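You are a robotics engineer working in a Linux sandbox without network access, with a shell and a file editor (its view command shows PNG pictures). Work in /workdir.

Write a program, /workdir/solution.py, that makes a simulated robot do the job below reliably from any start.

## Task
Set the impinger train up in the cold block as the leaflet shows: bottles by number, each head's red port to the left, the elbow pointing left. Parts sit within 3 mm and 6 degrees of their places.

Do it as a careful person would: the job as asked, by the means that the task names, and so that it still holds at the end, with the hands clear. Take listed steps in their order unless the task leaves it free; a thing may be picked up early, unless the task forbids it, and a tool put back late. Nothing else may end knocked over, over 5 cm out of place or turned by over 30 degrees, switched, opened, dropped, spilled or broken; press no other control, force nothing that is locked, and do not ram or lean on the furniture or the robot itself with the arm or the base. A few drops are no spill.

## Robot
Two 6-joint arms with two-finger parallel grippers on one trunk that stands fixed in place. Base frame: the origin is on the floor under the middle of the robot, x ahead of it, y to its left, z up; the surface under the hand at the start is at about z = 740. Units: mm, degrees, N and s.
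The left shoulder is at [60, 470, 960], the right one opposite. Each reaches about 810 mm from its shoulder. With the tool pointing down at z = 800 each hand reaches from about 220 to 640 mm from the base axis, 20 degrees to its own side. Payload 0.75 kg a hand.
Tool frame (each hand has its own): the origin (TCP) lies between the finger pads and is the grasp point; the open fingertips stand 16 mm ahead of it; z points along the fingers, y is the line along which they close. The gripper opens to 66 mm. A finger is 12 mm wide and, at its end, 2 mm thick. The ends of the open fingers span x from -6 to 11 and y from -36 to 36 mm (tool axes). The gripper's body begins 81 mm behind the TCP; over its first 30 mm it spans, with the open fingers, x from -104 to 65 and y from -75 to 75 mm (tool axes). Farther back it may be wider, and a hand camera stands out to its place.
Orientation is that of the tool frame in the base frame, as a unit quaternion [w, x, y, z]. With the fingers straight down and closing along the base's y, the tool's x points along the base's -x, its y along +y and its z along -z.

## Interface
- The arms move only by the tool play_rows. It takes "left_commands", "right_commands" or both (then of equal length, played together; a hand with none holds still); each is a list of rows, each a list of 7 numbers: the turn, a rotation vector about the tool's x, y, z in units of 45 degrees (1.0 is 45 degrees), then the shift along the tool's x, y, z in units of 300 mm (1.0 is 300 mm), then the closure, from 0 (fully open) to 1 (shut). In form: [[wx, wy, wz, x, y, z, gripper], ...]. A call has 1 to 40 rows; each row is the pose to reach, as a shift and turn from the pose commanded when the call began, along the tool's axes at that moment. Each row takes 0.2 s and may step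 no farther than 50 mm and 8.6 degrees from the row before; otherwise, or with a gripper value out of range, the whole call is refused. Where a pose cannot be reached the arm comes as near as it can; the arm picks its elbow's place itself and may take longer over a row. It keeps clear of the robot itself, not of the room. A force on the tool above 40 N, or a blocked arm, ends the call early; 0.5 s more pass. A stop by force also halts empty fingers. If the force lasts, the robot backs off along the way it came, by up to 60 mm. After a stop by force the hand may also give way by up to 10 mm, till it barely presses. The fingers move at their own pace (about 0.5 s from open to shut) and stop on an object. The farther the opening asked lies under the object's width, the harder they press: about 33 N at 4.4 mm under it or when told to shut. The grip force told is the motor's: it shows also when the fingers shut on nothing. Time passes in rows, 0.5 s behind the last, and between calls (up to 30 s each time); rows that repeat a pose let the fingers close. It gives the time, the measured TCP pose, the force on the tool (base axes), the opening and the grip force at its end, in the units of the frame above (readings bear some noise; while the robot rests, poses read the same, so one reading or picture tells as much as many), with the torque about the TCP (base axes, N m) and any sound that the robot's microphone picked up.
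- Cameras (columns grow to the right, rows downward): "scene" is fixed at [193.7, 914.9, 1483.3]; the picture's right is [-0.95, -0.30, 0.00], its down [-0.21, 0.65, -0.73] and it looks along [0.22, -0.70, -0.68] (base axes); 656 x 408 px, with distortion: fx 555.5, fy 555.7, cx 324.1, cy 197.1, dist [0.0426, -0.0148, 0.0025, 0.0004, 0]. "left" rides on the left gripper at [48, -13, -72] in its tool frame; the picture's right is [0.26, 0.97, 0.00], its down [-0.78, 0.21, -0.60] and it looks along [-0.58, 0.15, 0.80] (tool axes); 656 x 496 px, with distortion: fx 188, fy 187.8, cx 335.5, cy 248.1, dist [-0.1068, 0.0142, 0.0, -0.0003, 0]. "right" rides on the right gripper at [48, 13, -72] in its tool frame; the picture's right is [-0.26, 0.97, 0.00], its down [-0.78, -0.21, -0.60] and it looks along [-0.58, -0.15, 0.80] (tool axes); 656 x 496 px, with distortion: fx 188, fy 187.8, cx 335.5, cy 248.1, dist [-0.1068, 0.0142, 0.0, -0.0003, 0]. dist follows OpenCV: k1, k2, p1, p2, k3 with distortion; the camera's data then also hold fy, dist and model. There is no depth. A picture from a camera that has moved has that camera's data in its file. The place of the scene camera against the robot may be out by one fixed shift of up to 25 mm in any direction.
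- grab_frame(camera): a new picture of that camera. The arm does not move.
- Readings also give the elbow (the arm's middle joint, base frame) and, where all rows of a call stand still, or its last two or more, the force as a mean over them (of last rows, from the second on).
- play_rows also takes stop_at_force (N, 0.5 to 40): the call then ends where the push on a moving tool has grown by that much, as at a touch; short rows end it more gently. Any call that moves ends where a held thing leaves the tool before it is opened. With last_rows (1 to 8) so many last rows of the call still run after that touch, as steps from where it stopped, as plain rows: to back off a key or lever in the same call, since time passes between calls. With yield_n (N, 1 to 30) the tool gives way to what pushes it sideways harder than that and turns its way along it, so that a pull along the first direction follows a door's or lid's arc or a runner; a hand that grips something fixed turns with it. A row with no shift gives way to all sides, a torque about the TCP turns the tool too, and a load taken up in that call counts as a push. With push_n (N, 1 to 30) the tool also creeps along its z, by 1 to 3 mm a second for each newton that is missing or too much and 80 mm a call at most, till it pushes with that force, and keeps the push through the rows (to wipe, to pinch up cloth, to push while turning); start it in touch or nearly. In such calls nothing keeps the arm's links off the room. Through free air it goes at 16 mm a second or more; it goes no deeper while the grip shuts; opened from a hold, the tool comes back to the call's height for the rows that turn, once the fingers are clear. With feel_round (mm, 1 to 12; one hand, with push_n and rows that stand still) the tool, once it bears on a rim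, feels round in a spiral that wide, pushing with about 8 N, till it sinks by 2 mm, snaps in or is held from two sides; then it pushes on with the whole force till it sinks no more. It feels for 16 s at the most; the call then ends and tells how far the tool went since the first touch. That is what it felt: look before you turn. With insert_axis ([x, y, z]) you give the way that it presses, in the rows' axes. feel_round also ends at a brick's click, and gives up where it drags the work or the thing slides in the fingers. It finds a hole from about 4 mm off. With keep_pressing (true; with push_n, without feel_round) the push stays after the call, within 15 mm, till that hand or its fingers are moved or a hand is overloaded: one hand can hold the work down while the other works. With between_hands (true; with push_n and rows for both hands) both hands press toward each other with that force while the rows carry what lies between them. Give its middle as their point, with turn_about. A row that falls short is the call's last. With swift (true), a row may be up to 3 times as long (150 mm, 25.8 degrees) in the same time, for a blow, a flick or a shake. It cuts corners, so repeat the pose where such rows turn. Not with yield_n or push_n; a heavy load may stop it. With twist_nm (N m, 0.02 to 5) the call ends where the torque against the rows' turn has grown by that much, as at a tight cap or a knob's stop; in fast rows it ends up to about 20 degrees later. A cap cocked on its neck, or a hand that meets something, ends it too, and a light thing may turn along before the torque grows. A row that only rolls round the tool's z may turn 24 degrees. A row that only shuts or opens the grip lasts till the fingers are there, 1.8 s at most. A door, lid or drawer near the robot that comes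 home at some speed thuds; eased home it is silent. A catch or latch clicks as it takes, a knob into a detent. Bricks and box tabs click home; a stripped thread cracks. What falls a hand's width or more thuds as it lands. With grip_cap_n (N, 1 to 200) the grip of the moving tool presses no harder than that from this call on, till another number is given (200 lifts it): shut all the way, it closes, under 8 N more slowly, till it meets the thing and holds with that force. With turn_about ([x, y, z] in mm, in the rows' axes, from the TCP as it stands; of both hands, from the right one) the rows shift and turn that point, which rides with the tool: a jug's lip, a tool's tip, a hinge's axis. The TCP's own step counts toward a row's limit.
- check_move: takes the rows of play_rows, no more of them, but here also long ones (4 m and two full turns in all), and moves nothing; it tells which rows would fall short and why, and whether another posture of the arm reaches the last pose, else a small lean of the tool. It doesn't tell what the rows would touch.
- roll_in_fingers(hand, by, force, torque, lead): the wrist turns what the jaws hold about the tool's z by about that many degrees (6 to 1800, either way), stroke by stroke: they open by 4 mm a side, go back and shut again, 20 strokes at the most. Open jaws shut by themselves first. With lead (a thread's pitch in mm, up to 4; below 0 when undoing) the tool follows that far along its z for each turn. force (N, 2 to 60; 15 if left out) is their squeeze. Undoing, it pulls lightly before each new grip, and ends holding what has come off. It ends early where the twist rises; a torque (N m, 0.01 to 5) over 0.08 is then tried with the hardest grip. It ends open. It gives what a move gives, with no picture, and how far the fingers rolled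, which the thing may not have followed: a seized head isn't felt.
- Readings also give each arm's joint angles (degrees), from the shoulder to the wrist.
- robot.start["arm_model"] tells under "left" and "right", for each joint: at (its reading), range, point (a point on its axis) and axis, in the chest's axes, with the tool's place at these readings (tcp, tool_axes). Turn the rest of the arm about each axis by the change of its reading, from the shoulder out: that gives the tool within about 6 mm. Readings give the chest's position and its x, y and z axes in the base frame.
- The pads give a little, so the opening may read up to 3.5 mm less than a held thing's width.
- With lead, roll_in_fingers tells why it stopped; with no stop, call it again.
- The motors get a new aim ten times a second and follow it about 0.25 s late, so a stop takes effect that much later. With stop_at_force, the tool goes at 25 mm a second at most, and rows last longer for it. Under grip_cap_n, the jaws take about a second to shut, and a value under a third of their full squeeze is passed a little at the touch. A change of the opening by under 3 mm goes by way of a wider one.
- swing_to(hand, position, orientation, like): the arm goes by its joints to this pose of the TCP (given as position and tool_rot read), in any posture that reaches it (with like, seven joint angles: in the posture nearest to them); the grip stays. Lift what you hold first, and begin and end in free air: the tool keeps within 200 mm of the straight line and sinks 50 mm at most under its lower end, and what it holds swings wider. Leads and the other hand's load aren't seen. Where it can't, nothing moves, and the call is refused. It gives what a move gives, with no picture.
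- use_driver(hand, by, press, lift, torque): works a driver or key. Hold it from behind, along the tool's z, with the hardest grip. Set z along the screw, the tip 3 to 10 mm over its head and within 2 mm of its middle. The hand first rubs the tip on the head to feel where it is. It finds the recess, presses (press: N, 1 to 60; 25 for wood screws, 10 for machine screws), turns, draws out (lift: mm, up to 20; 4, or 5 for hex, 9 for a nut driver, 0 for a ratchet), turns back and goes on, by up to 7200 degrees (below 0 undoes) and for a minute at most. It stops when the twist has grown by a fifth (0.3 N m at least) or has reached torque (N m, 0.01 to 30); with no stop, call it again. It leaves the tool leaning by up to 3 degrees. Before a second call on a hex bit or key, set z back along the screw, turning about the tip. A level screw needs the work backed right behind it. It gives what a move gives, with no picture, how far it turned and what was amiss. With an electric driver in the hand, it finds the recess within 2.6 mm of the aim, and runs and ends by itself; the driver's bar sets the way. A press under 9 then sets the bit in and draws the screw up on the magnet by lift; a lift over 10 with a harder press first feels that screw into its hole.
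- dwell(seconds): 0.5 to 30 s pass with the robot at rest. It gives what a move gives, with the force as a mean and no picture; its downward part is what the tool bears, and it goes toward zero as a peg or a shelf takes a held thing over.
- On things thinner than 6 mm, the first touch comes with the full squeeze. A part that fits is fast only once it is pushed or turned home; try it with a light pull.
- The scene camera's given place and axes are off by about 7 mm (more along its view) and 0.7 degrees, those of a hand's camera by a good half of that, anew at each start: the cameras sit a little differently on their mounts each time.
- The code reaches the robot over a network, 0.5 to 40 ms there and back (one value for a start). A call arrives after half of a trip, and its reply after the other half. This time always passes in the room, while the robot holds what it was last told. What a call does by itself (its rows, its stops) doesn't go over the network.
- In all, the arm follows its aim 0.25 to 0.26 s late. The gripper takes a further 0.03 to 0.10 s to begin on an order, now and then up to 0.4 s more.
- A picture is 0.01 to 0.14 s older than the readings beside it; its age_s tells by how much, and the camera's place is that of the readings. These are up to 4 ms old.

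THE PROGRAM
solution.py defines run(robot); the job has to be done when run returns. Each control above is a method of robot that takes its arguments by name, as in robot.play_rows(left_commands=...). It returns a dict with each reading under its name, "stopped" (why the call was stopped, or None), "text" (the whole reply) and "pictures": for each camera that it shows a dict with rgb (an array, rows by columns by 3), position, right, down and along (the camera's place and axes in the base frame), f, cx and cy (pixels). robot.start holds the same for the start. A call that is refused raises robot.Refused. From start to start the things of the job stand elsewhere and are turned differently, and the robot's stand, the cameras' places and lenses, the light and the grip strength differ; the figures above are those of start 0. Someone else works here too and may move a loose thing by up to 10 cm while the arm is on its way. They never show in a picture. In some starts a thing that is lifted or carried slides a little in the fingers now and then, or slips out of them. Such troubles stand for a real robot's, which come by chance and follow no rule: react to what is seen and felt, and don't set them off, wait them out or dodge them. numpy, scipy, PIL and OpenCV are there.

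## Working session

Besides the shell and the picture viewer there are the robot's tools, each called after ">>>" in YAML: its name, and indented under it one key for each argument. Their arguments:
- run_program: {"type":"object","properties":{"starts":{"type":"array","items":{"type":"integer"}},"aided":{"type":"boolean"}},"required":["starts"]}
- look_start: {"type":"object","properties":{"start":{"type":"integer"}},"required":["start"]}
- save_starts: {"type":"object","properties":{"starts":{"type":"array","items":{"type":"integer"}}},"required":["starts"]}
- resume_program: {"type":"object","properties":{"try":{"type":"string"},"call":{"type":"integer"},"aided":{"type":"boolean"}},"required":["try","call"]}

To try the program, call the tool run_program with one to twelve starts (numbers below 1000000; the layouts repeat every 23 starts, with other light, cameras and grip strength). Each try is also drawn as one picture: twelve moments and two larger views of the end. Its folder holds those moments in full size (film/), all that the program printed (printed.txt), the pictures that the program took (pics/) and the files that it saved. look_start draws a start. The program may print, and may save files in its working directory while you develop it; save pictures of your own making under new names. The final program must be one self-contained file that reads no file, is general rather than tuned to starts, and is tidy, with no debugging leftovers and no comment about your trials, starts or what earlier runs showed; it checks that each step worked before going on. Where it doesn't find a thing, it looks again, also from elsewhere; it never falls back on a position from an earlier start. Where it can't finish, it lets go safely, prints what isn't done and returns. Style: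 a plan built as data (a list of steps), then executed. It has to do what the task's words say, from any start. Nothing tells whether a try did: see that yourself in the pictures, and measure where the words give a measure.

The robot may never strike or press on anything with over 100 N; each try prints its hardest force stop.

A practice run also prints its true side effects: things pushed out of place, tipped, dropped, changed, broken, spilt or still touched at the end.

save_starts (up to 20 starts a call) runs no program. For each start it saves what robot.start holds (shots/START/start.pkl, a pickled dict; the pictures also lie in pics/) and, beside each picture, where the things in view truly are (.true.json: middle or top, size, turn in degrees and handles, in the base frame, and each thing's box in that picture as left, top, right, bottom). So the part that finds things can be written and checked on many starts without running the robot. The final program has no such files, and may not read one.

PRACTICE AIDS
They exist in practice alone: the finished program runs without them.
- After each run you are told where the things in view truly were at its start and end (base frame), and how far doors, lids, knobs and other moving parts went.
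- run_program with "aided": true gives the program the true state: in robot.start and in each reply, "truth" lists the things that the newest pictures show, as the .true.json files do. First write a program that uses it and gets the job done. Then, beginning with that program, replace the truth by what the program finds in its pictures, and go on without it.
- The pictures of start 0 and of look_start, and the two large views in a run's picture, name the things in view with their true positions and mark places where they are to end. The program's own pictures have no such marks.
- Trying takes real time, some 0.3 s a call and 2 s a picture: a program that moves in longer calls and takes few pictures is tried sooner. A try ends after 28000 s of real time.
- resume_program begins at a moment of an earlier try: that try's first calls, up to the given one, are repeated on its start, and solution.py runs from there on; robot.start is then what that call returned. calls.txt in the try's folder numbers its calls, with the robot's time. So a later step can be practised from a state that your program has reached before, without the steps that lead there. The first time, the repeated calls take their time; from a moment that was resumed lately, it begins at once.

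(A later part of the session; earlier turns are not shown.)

```bash
cd /workdir && ls && wc -l src/*.py && cat build.py
```

```text
a1.py
a10.py
a2.py
a3.py
a4.py
a5.py
a6.py
a7.py
a8.py
a9.py
all1.sh
b1.py
b2.py
b3.py
b4.py
b5.py
b6.py
ba.py
base.py
build.py
c1.py
c2.py
c3.py
c4.py
c5.py
c6.py
c7.py
cam.py
dims.py
dv.py
e2.py
e3.py
ed.py
f1.py
f2.py
f3.py
f4.py
g1.py
g2.py
g3.py
k1.py
lib.py
lk.py
mount.pkl
p1.py
p2.py
pics
runs
scenes
shots
shots007.pkl
solution.py
src
start0
tr.py
v
views007.pkl
vis0.py
    82 src/dev_job.py
    40 src/dev_noise.py
    26 src/dev_rec.py
    13 src/dev_survey.py
   168 src/s1_geom.py
   183 src/s2_shapes.py
   260 src/s3_vision.py
   141 src/s4_models.py
   156 src/s5_belief.py
   193 src/s6_arms.py
   194 src/s7_search.py
   185 src/s8_eyes.py
   163 src/s90_room.py
   324 src/s91_planner.py
    30 src/s92_plan.py
   262 src/s93_job.py
  2420 total
import glob,sys
def text(extra=()):
    return ''.join(open(f).read() for f in sorted(glob.glob('/workdir/src/s[0-9]*.py'))+list(extra))
if __name__=='__main__':
    open('/workdir/lib.py','w').write(text())
    if len(sys.argv)>1:
        open('/workdir/solution.py','w').write(text([a for a in sys.argv[1:] if a!='final']))
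```

```bash
cd /workdir && cat src/s1_geom.py src/s2_shapes.py
```

```text
"""Sets the impinger train up in the cold block.

The hand cameras find every part and calibrate both arms against the parts' outlines. Each step
of the plan picks one part, passes it between the hands where reach or its resting pose needs
that, sets it in its place and checks it in a picture. Units: mm, degrees, N.
"""
import copy
import functools
import itertools
from dataclasses import dataclass

import cv2
import numpy as np
from scipy.spatial import ConvexHull, KDTree
from scipy.spatial.transform import Rotation

cv2.setNumThreads(1)
norm = np.linalg.norm
RAD = np.pi / 180
TABLE = 740.0


class Trouble(Exception):
    """Something did not go as planned; the step may be tried anew."""


# ---------------------------------------------------------------- rigid motions

def shift(x=0.0, y=0.0, z=0.0):
    pose = np.eye(4)
    pose[:3, 3] = x, y, z
    return pose


def spin(axis, angle):
    """Turn about the x, y or z axis (0, 1, 2); takes one angle or an array of them."""
    angle = np.asarray(angle, float) * RAD
    pose = np.zeros(angle.shape + (4, 4))
    i, j = (axis + 1) % 3, (axis + 2) % 3
    pose[..., axis, axis] = pose[..., 3, 3] = 1
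    pose[..., i, i] = pose[..., j, j] = np.cos(angle)
    pose[..., j, i] = np.sin(angle)
    pose[..., i, j] = -np.sin(angle)
    return pose


def pose_of(twist):
    """Pose from a shift and a rotation vector."""
    pose = shift(*twist[:3])
    pose[:3, :3] = cv2.Rodrigues(np.asarray(twist[3:6], float) * RAD)[0]
    return pose


def poses_of(twists):
    poses = np.tile(np.eye(4), (len(twists), 1, 1))
    poses[:, :3, :3], poses[:, :3, 3] = Rotation.from_rotvec(twists[:, 3:], degrees=True).as_matrix(), twists[:, :3]
    return poses


def shifts(vectors):
    return poses_of(np.c_[vectors, 0 * vectors])


def twist_of(pose):
    return np.r_[pose[:3, 3], Rotation.from_matrix(pose[:3, :3]).as_rotvec(degrees=True)]


def inverse(pose):
    out = np.zeros_like(pose)
    out[..., :3, :3] = np.swapaxes(pose[..., :3, :3], -1, -2)
    out[..., :3, 3:] = -out[..., :3, :3] @ pose[..., :3, 3:]
    out[..., 3, 3] = 1
    return out


def moved(pose, points):
    """Points under a pose, or under each of a stack of poses."""
    if pose.ndim == 2:
        return points @ pose[:3, :3].T + pose[:3, 3]
    return points @ np.swapaxes(pose[..., :3, :3], -1, -2) + pose[..., None, :3, 3]


def adjoint(pose):
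    """Carries a small twist from a pose's own axes into those of its parent."""
    turn, (x, y, z) = pose[:3, :3], pose[:3, 3]
    out = np.zeros((6, 6))
    out[:3, :3] = out[3:, 3:] = turn
    out[:3, 3:] = np.array([[0, -z, y], [z, 0, -x], [-y, x, 0]]) @ turn * RAD
    return out


def unit(v):
    return v / (norm(v, axis=-1, keepdims=True) + 1e-12)


def angle_between(a, b):
    return np.degrees(np.arccos(np.clip((unit(a) * unit(b)).sum(-1), -1, 1)))


def frame_along(axis):
    """A rotation whose z is the given axis."""
    z = unit(np.asarray(axis, float))
    x = unit(np.cross((0, 1, 0) if abs(z[1]) < 0.9 else (0, 0, 1), z))
    return np.c_[x, np.cross(z, x), z]


# ---------------------------------------------------------------- the arms' kinematics

HANDS = ("left", "right")
OTHER = {"left": "right", "right": "left"}
SIDE = {"left": 1, "right": -1}
SHOULDER = {hand: np.array([60.0, 470.0 * SIDE[hand], 960.0]) for hand in HANDS}
JOINT_AXES = (2, 1, 1, 2, 1, 2)
LINKS = (shift(), shift(), shift(59.55, 0, 300), shift(z=200), shift(z=100), shift(z=70))
WRIST_TO_TCP = 199.75
JOINT_LOW = np.array([-100.0, -104, 2, -175, 0, -175])
JOINT_HIGH = np.array([100.0, 70, 178, 175, 126, 175])
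POINTING_DOWN = spin(1, 180)


def joint_signs(hand):
    return np.array([-SIDE[hand] if axis == 2 else 1 for axis in JOINT_AXES])


def link_frames(hand, q):
    """The six joints' frames and the tool's, for one posture or a stack of them."""
    angles = np.asarray(q) * joint_signs(hand)
    frames, pose = [], shift(*SHOULDER[hand])
    for j, axis in enumerate(JOINT_AXES):
        pose = pose @ LINKS[j] @ spin(axis, angles[..., j])
        frames.append(pose)
    return frames + [pose @ shift(z=WRIST_TO_TCP - 70)]


def tool_pose(hand, q):
    return link_frames(hand, q)[-1]


def jacobian(hand, q, point):
    """Shift of a point riding with the tool, and the tool's turn, per degree of each joint."""
    frames = link_frames(hand, q)
    axes = np.array([f[:3, a] for f, a in zip(frames, JOINT_AXES)]) * joint_signs(hand)[:, None]
    levers = point - np.array([f[:3, 3] for f in frames[:6]])
    return np.c_[np.cross(axes, levers) * RAD, axes].T


def posture(hand, pose):
    """Joint angles (elbow up) for one tool pose or a stack of them; NaN where out of reach."""
    wrist = pose[..., :3, 3] - WRIST_TO_TCP * pose[..., :3, 2] - SHOULDER[hand]
    upper, crank = np.hypot(59.55, 300), np.arctan2(59.55, 300)
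    heading = np.degrees(np.arctan2(wrist[..., 1], wrist[..., 0]))
    with np.errstate(invalid="ignore"):
        bend = np.arccos(((wrist ** 2).sum(-1) - upper ** 2 - 300 ** 2) / (600 * upper))
    lean = np.arctan2(np.hypot(wrist[..., 0], wrist[..., 1]), wrist[..., 2])
    shoulder = np.degrees(lean - np.arctan2(300 * np.sin(bend), upper + 300 * np.cos(bend)) - crank)
    elbow = np.degrees(bend + crank)
    m = spin(1, -shoulder - elbow) @ spin(2, -heading) @ pose
    wrist_angles = np.degrees([np.arctan2(m[..., 1, 2], m[..., 0, 2]),
                               np.arccos(np.clip(m[..., 2, 2], -1, 1)),
                               np.arctan2(m[..., 2, 1], -m[..., 2, 0])])
    return np.stack([heading, shoulder, elbow, *wrist_angles], -1) * joint_signs(hand)


def joint_room(q):
    """Degrees left to the nearest joint limit, a stretched elbow or a straight wrist."""
    spare = np.array([0, 0, 19, 0, 8, 0])
    room = np.minimum(q - JOINT_LOW - spare, JOINT_HIGH - q).min(-1)
    return np.where(np.isnan(room), -99.0, room)


# ---------------------------------------------------------------- shapes

# GREY may look like anything; PLAIN is known so roughly that no outline is sought next to it.
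GREY, BLACK, WHITE, PALE, GLASS, PLAIN, RED, ORANGE, YELLOW, GREEN, CYAN, BLUE, PURPLE = COLOURS = range(13)


def rod(a, b, radius, colour, form="solid"):
    """A cylinder. Its form is solid, tube if its ends are open, or bend if they don't show."""
    return np.array(a, float), np.array(b, float), radius, colour, form


def upright(z0, z1, radius, colour, x=0.0, y=0.0):
    return rod((x, y, z0), (x, y, z1), radius, colour)


def pipe(path, radius, colour):
    return [rod(a, b, radius, colour, "bend") for a, b in zip(path, path[1:])]


def arc(x, z, radius, start, end):
    return [(x + radius * np.cos(a), 0, z + radius * np.sin(a))
            for a in np.linspace(start * RAD, end * RAD, 5)]


def box(xs, ys, zs, colour):
    return np.array(list(itertools.product(xs, ys, zs)), float), colour


def hull_faces_and_edges(corners):
    """Planes of a convex body, and its edges as (end, end, plane, plane)."""
    hull = ConvexHull(corners)
    planes, face = np.unique(np.round(hull.equations, 5), axis=0, return_inverse=True)
    face, edges = face.ravel(), []
    for i, (triangle, neighbours) in enumerate(zip(hull.simplices, hull.neighbors)):
        for k, j in enumerate(neighbours):
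            if face[i] < face[j]:
                edges.append((*corners[np.delete(triangle, k)], planes[face[i]], planes[face[j]]))
    return planes, edges


class Shape:
    """A rigid union of coloured rods and convex hulls."""

    def __init__(self, rods=(), hulls=(), spacing=2.0):
        self.rods, self.hulls, self.spacing = list(rods), list(hulls), spacing
        self.start = np.array([r[0] for r in rods]).reshape(-1, 3)
        span = np.array([r[1] - r[0] for r in rods]).reshape(-1, 3)
        self.axis, self.length = unit(span), norm(span, axis=1)
        self.radius = np.array([r[2] for r in rods], float)
        self.colour = np.array([r[3] for r in rods] + [h[1] for h in hulls])
        self.bodies = [hull_faces_and_edges(corners) for corners, _ in hulls]
        most = max([len(planes) for planes, _ in self.bodies], default=1)
        self.planes = np.array([np.resize(p, (most, 4)) for p, _ in self.bodies]).reshape(-1, most, 4)
        reach = self.radius[:, None] * np.sqrt(np.maximum(1 - self.axis ** 2, 0))
        extremes = np.vstack([self.start + k * span + s * reach for k in (0, 1) for s in (-1, 1)]
                             + [corners for corners, _ in hulls])
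        self.low, self.high = extremes.min(0), extremes.max(0)
        self.middle, self.size = (self.low + self.high) / 2, norm(self.high - self.low) / 2
        self._prepare_outline()
        self._skins = {}

    def _prepare_outline(self):
        """Points and tangents on rims and edges, and the stations along each rod's flanks."""
        points, tangents, flanks = [np.zeros((0, 3))], [np.zeros((0, 3))], []
        for i, (a, b, radius, colour, form) in enumerate(self.rods):
            if colour == PLAIN:
                continue
            count = int(self.length[i] / self.spacing + 0.6)
            flanks += [(i, (k + 0.5) / count, side) for k in range(count) for side in (-1, 1)]
            if form != "bend":
                count = max(12, int(2 * np.pi * radius / self.spacing))
                turn = np.arange(count) * 2 * np.pi / count
                ring = np.c_[np.cos(turn), np.sin(turn), 0 * turn] @ frame_along(b - a).T
                points += [a + radius * ring, b + radius * ring]
                tangents += [np.cross(self.axis[i], ring)] * 2
        for (_, edges), (_, colour) in zip(self.bodies, self.hulls):
            for a, b, _, _ in edges if colour != PLAIN else ():
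                count = max(1, int(norm(b - a) / self.spacing))
                points.append(a + np.outer((np.arange(count) + 0.5) / count, b - a))
                tangents.append(np.tile(unit(b - a), (count, 1)))
        self.edge_points, self.edge_tangents = np.vstack(points), np.vstack(tangents)
        self.flanks = np.array(flanks).reshape(-1, 3)

    def outline(self, eye):
        """Points and tangents of all lines that may show as an outline from the eye."""
        i, along, side = self.flanks[:, 0].astype(int), self.flanks[:, 1:2], self.flanks[:, 2:]
        axis, radius = self.axis[i], self.radius[i, None]
        centre = self.start[i] + axis * self.length[i, None] * along
        toward = eye - centre
        toward -= axis * (toward * axis).sum(1, keepdims=True)
        cos = radius / np.maximum(norm(toward, axis=1, keepdims=True), radius)
        toward = unit(toward)
        limb = centre + radius * (cos * toward + side * np.sqrt(1 - cos ** 2) * np.cross(axis, toward))
        return np.vstack([self.edge_points, limb]), np.vstack([self.edge_tangents, axis])

    def cast(self, eye, rays):
        """Distance along each unit ray to the first opaque surface, and that surface's colour."""
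        depths = []
        with np.errstate(all="ignore"):
            if self.rods:
                offset = eye - self.start
                height, climb = (offset * self.axis).sum(1), rays @ self.axis.T
                a, b = 1 - climb ** 2, rays @ offset.T - climb * height
                root = np.sqrt(b * b - a * ((offset ** 2).sum(1) - height ** 2 - self.radius ** 2))
                wall_in, wall_out = (-b - root) / a, (-b + root) / a
                ends = -height / climb, (self.length - height) / climb
                end_in, end_out = np.minimum(*ends), np.maximum(*ends)
                near = np.maximum(wall_in, end_in)
                hit = (near < np.minimum(wall_out, end_out)) & (near > 0)
                depths.append(np.where(hit, near, np.inf))
            if self.hulls:
                flat = self.planes.reshape(-1, 4)
                slope = (rays @ flat[:, :3].T).reshape(len(rays), *self.planes.shape[:2])
                cut = -(self.planes[..., :3] @ eye + self.planes[..., 3]) / slope
                near = np.where(slope < 0, cut, -np.inf).max(2)
                far = np.where(slope >= 0, cut, np.inf).min(2)
                depths.append(np.where((near < far) & (near > 0), near, np.inf))
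        depths = np.hstack(depths)
        return depths.min(1), self.colour[depths.argmin(1)]

    def distances(self, points):
        """Signed distance of each point from each rod and hull (a lower bound near corners)."""
        out = []
        if self.rods:
            height = points @ self.axis.T - (self.start * self.axis).sum(1)
            square = (points ** 2).sum(1)[:, None] - 2 * points @ self.start.T + (self.start ** 2).sum(1)
            radial = np.sqrt(np.maximum(square - height ** 2, 0)) - self.radius
            axial = np.abs(height - self.length / 2) - self.length / 2
            out.append(np.where((radial > 0) & (axial > 0), np.hypot(radial, axial),
                                np.maximum(radial, axial)))
        if self.hulls:
            flat = self.planes.reshape(-1, 4)
            heights = points @ flat[:, :3].T + flat[:, 3]
            out.append(heights.reshape(len(points), *self.planes.shape[:2]).max(2))
        return np.hstack(out)

    def distance(self, points):
        return self.distances(points).min(1)

    def skin(self, spacing):
        """Points on the outer surface about that far apart, with their normals and colours."""
        if spacing not in self._skins:
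            patches = [self._rod_skin(r, spacing) for r in self.rods]
            patches += [self._hull_skin(h[0], *b, spacing) for h, b in zip(self.hulls, self.bodies)]
            points, normals = (np.vstack(part) for part in zip(*patches))
            colours = np.repeat(self.colour, [len(p) for p, _ in patches])
            outer = self.distance(points + 0.3 * normals) > 0.1
            self._skins[spacing] = points[outer], normals[outer], colours[outer]
        return self._skins[spacing]

    @staticmethod
    def _rod_skin(cylinder, spacing):
        a, b, radius, _, form = cylinder
        axes = frame_along(b - a)

        def ring(r):
            turn = np.linspace(0, 2 * np.pi, max(6, int(2 * np.pi * r / spacing) + 1), endpoint=False)
            return np.c_[np.cos(turn), np.sin(turn), 0 * turn] @ axes.T

        stations = np.linspace(a, b, int(norm(b - a) / spacing) + 2)
        points = [centre + radius * ring(radius) for centre in stations]
        normals = [ring(radius)] * len(stations)
        for r in np.arange(radius - spacing / 2, 0, -spacing) if form == "solid" else ():
            points += [a + r * ring(r), b + r * ring(r)]
            normals += [0 * ring(r) - axes[:, 2], 0 * ring(r) + axes[:, 2]]
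        return np.vstack(points), np.vstack(normals)

    @staticmethod
    def _hull_skin(corners, planes, edges, spacing):
        points, normals = [], []
        for a, b, first, second in edges:
            points.append(np.linspace(a, b, int(norm(b - a) / spacing) + 2))
            normals.append(0 * points[-1] + unit(first[:3] + second[:3]))
        for plane in planes:
            axes = frame_along(plane[:3])
            flat = corners @ axes
            u, v = (np.arange(lo + spacing / 2, hi, spacing) for lo, hi in zip(flat.min(0)[:2], flat.max(0)))
            grid = np.array([(x, y, -plane[3]) for x in u for y in v]).reshape(-1, 3) @ axes.T
            points.append(grid[(grid @ planes[:, :3].T + planes[:, 3]).max(1, initial=-1) < 0.05])
            normals.append(0 * points[-1] + plane[:3])
        return np.vstack(points), np.vstack(normals)
```

```bash
cd /workdir && cat src/s4_models.py
```

```text
# ---------------------------------------------------------------- the parts and the hands

X, Y, Z = np.eye(3)
WELLS = [((i - 1.5) * 70, -22.0) for i in range(4)]
SLOTS = [(-70.0, 34.0), (70.0, 34.0)]
BLOCK_FLOOR, BLOCK_TOP = 10.0, 47.0
BOTTLE_HEIGHT, CAP_HEIGHT, PORT_X, STEM_LENGTH = 100.0, 14.0, 12.0, 82.0
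RACK_TOP, BAND = 93.0, (59.8, 81.8)
HOVER = 4.0
UPRIGHT, ON_SIDE = np.eye(4), spin(0, 90)
LOW = (6, 13, 21, 30, 40, 50)


@dataclass(eq=False)
class Hold:
    """A spot to pinch: a round one across its axis from any side, a flat one along its axis."""
    point: tuple
    axis: np.ndarray
    width: float
    depth: float = 6.0         # tool z at which the point comes to lie
    round: bool = True
    flaw: float = 0.0          # how much worse it is than the best spot for setting the part in


@dataclass(eq=False)
class Kind:
    name: str
    shape: Shape
    keys: tuple                # the colours by which it is sought
    heights: tuple             # at which they are sought above the table
    count: int = 1
    rests: tuple = (UPRIGHT,)
    holds: tuple = ()
    turns: tuple = (0,)        # turns about z that leave it the same
    way_in: tuple = ()         # stations (x, z) above its seat; it engages HOVER below the last
    push: float = 0.0          # with which it goes home


def bottle(name, colour):
    shape = Shape([upright(0, BOTTLE_HEIGHT, 21.17, GLASS), upright(*BAND, 21.2, colour)])
    holds = [Hold((0, 0, z), Z, 42, 3, flaw=flaw) for z, flaw in ((86, 0), (68, 0.3), (42, 9))]
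    return Kind(name, shape, (colour,), (25, 40, 55, 65, 75), 1, (UPRIGHT, ON_SIDE), holds, range(0, 360, 15), [(0, 60), (0, 41)])


def bevelled(half, bevel):
    boxes = [box(*[(-h, h) for h in np.array(half) - bevel * (1 - axis)], GREY)[0] for axis in (X, Y, Z)]
    return np.vstack(boxes) + half[2] * Z


def socket(x, colour):
    return upright(0, 18.8, 7.7, colour, x)


BLOCK = Kind("cold block", Shape(
    [rod((*well, 5), (*well, BLOCK_TOP), 24.8, WHITE, "tube") for well in WELLS],
    [box((-150, 150), (-60, 60), (3.8, 9.3), BLUE), box((-150, 150), (-60, 13.5), (3.8, 44.7), BLUE),
     box((-145, 145), (-60.8, -59), (9, 42), PLAIN)]
    + [box((x - 55.5, x + 55.5), (y - 15.4, y + 15.4), (5, 45.4), BLUE) for x, y in SLOTS], 4.0), (BLUE,), (40,))
RACK = Kind("rack", Shape(hulls=[
    box((-148, 148), (-30, 30), (RACK_TOP - 1, RACK_TOP - 0.5), PALE),
    box((-148, 148), (-30, 30), (RACK_TOP - 5, RACK_TOP - 1), GREY), box((-148, 148), (-30, 30), (0, 6), PLAIN)]
    + [box((143 * s, 148 * s), (-30, 30), (0, RACK_TOP - 1), GREY) for s in (-1, 1)], spacing=5.0),
    (), (RACK_TOP,))
PEGS = [(x, y) for x in (-70, 0, 70) for y in (-23, 23)] + [(140 * s, y * s) for s in (-1, 1) for y in (0, 20)]
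BOARD = Kind("peg board", Shape(
    [upright(8, 21, 4, PLAIN, *peg) for peg in PEGS],
    [box((-165, 165), (-45, 45), (7.5, 8), PALE), box((-165, 165), (-45, 45), (0, 7.5), GREY)], 5.0), (), (8,))
BOTTLES = [bottle(f"bottle {i + 1}", colour) for i, colour in enumerate((RED, YELLOW, GREEN, PURPLE))]
ICE_PACK = Kind(
    "ice pack", Shape(hulls=[(bevelled((50, 9.9, 37.5), 1.7), CYAN)], spacing=3.0), (CYAN,), (12, 38, 50), 2,
    (UPRIGHT, ON_SIDE, spin(1, 90)),
    [Hold((x, 0, z), Y, 20, 2, False, abs(x) / 40 + 9 * (z < 50)) for x in (-34, -17, 0, 17, 34) for z in (35, 58)]
    + [Hold((x, 0, 63), Y, 20, 8, False, 2) for x in (-40, 40)],
    (0, 180), [(0, 60), (0, 39.5)])
HEAD = Kind(
    "head", Shape([upright(0, CAP_HEIGHT, 21.8, WHITE), upright(-10.2, 0, 17.3, WHITE),
                   upright(-STEM_LENGTH + 1, -10, 2.9, WHITE, -9.2)]
                  + [upright(CAP_HEIGHT, CAP_HEIGHT + height, radius, colour, x) for height, radius in ((11, 4.05), (12, 3.1))
                     for x, colour in ((-PORT_X, RED), (PORT_X, BLUE))], spacing=1.5),
    (RED, BLUE), LOW + (RACK_TOP + 20, 130), 4, (UPRIGHT, *(spin(1, 82) @ spin(2, np.arange(0, 360, 30)))),
    [Hold((0, 0, 10), Z, 44, 10), Hold((0, 0, 22), X, 32.2, 10, False, 3.5)]
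    + [Hold((x, 0, 23), Z, 8.2, 10.5, flaw=3.5) for x in (-PORT_X, PORT_X)]
    + [Hold((-9.2, 0, z), Z, 6, 9, flaw=9) for z in (-26, -45)] + [Hold((0, y, 2), Z, 24, 11, False, 99) for y in (-12, 12)],
    way_in=[(5, 100), (5, 86), (2, 32), (0, 14)], push=8)
BRIDGE = Kind(
    "bridge", Shape([socket(x, YELLOW) for x in (-23, 23)] + pipe(
        [(23, 0, 18.8)] + arc(12.1, 30.7, 10.9, 0, 90) + arc(-12.1, 30.7, 10.9, 90, 180) + [(-23, 0, 18.8)],
        5.75, YELLOW), spacing=1.5), (YELLOW,), LOW, 3, (UPRIGHT, ON_SIDE),
    [Hold((0, 0, 41.6), X, 11.5)] + [Hold((x, 0, 41.6), Y, 11.5, 8, False, 0.5) for x in (-9, 9)]
    + [Hold((x, 0, 36), Y, 11.5, 8, False, 2) for x in (-21, 21)]
    + [Hold((x, 0, 11), Z, 15.3, 9, flaw=2.5) for x in (-23, 23)],
    (0, 180), [(0, 34), (0, 16)], 12)
ELBOW = Kind(
    "elbow", Shape([socket(0, RED), rod((-5.5, 0, 31.8), (-11.7, 0, 31.8), 5.25, RED),
                    rod((-6.4, 0, 31.8), (-26.4, 0, 31.8), 3.35, RED)]
                   + pipe([(0, 0, 18.8)] + arc(-6.4, 25.4, 6.4, 0, 90), 5.25, RED), spacing=1.5),
    (RED,), LOW, 1, (UPRIGHT, ON_SIDE, spin(0, -90)),
    [Hold((0, 0, 12), Z, 15.3, 9), Hold((-2.5, 0, 30), Y, 10.5, 9, False, 0.2),
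     Hold((-20, 0, 31.8), X, 6.7, 9, flaw=3)],
    way_in=[(0, 34), (0, 16)], push=10)
DRYER = Kind(
    "drying tube", Shape([upright(0, 22.1, 8, BLUE), upright(22.1, 61.8, 10.9, ORANGE),
                          upright(61.8, 66.5, 11.3, BLUE), upright(66.5, 79.2, 3.45, BLUE)], spacing=1.5),
    (ORANGE,), LOW, 1, (UPRIGHT, ON_SIDE),
    [Hold((0, 0, 33), Z, 22, 6), Hold((0, 0, 54), Z, 22, 6, flaw=0.2), Hold((0, 0, 11), Z, 16, 9, flaw=1),
     Hold((0, 0, 74), Z, 6.9, 9, flaw=3)],
    range(0, 360, 15), [(0, 34), (0, 16)], 10)
PARTS = BOTTLES + [ICE_PACK, DRYER, ELBOW, BRIDGE, HEAD]

OPENING = 66.0
PAD_X = 3.0


def wedge(sections, side, opening, colour):
    """A piece of one finger from cross-sections (z, xs, ys), with y counted from the pad."""
    return np.array([(x, side * (y + opening / 2), z) for z, xs, ys in sections for x in xs for y in ys]), colour


@functools.lru_cache(maxsize=8)
def finger_looks(opening):
    """The fingers as their own camera sees them."""
    tip = (13.9, (-0.9, 9.0), (-0.4, 1.1)), (-16, (-10.5, 15.1), (2.1, 14.5))
    shank = (-12, (-10, 15), (1.3, 14)), (-40, (-19, 21), (3, 30)), (-66, (-24, 26), (3, 34))
    return Shape(hulls=[wedge(piece, side, opening, colour) for side in (-1, 1)
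                        for piece, colour in ((tip, BLACK), (shank, PLAIN))], spacing=1.5)


@functools.lru_cache(maxsize=None)
def finger_bulk(opening):
    """The room that the fingers take up at a whole number of mm of opening."""
    finger = (15.5, (-2.5, 8.5), (0, 2)), (-48, (-23, 25), (0, 28)), (-78, (-24, 26), (0, 28))
    return Shape(hulls=[wedge(finger, side, opening, PLAIN) for side in (-1, 1)])


# The gripper's rail, camera, motor and wrist, a little larger than they are.
PALM = {hand: Shape(hulls=[box(*extent, PLAIN) for extent in (
    ((-26, 26), (-79, 79), (-104, -75)), ((20, 69), (-13 * side - 17, -13 * side + 17), (-98, -66)),
    ((-127, -20), (-34, 34), (-135, -80)), ((-49, 30), (-39, 39), (-235, -100)))]) for hand, side in SIDE.items()}
FOREARM = Shape([upright(-30, 300, 42, PLAIN)])
```

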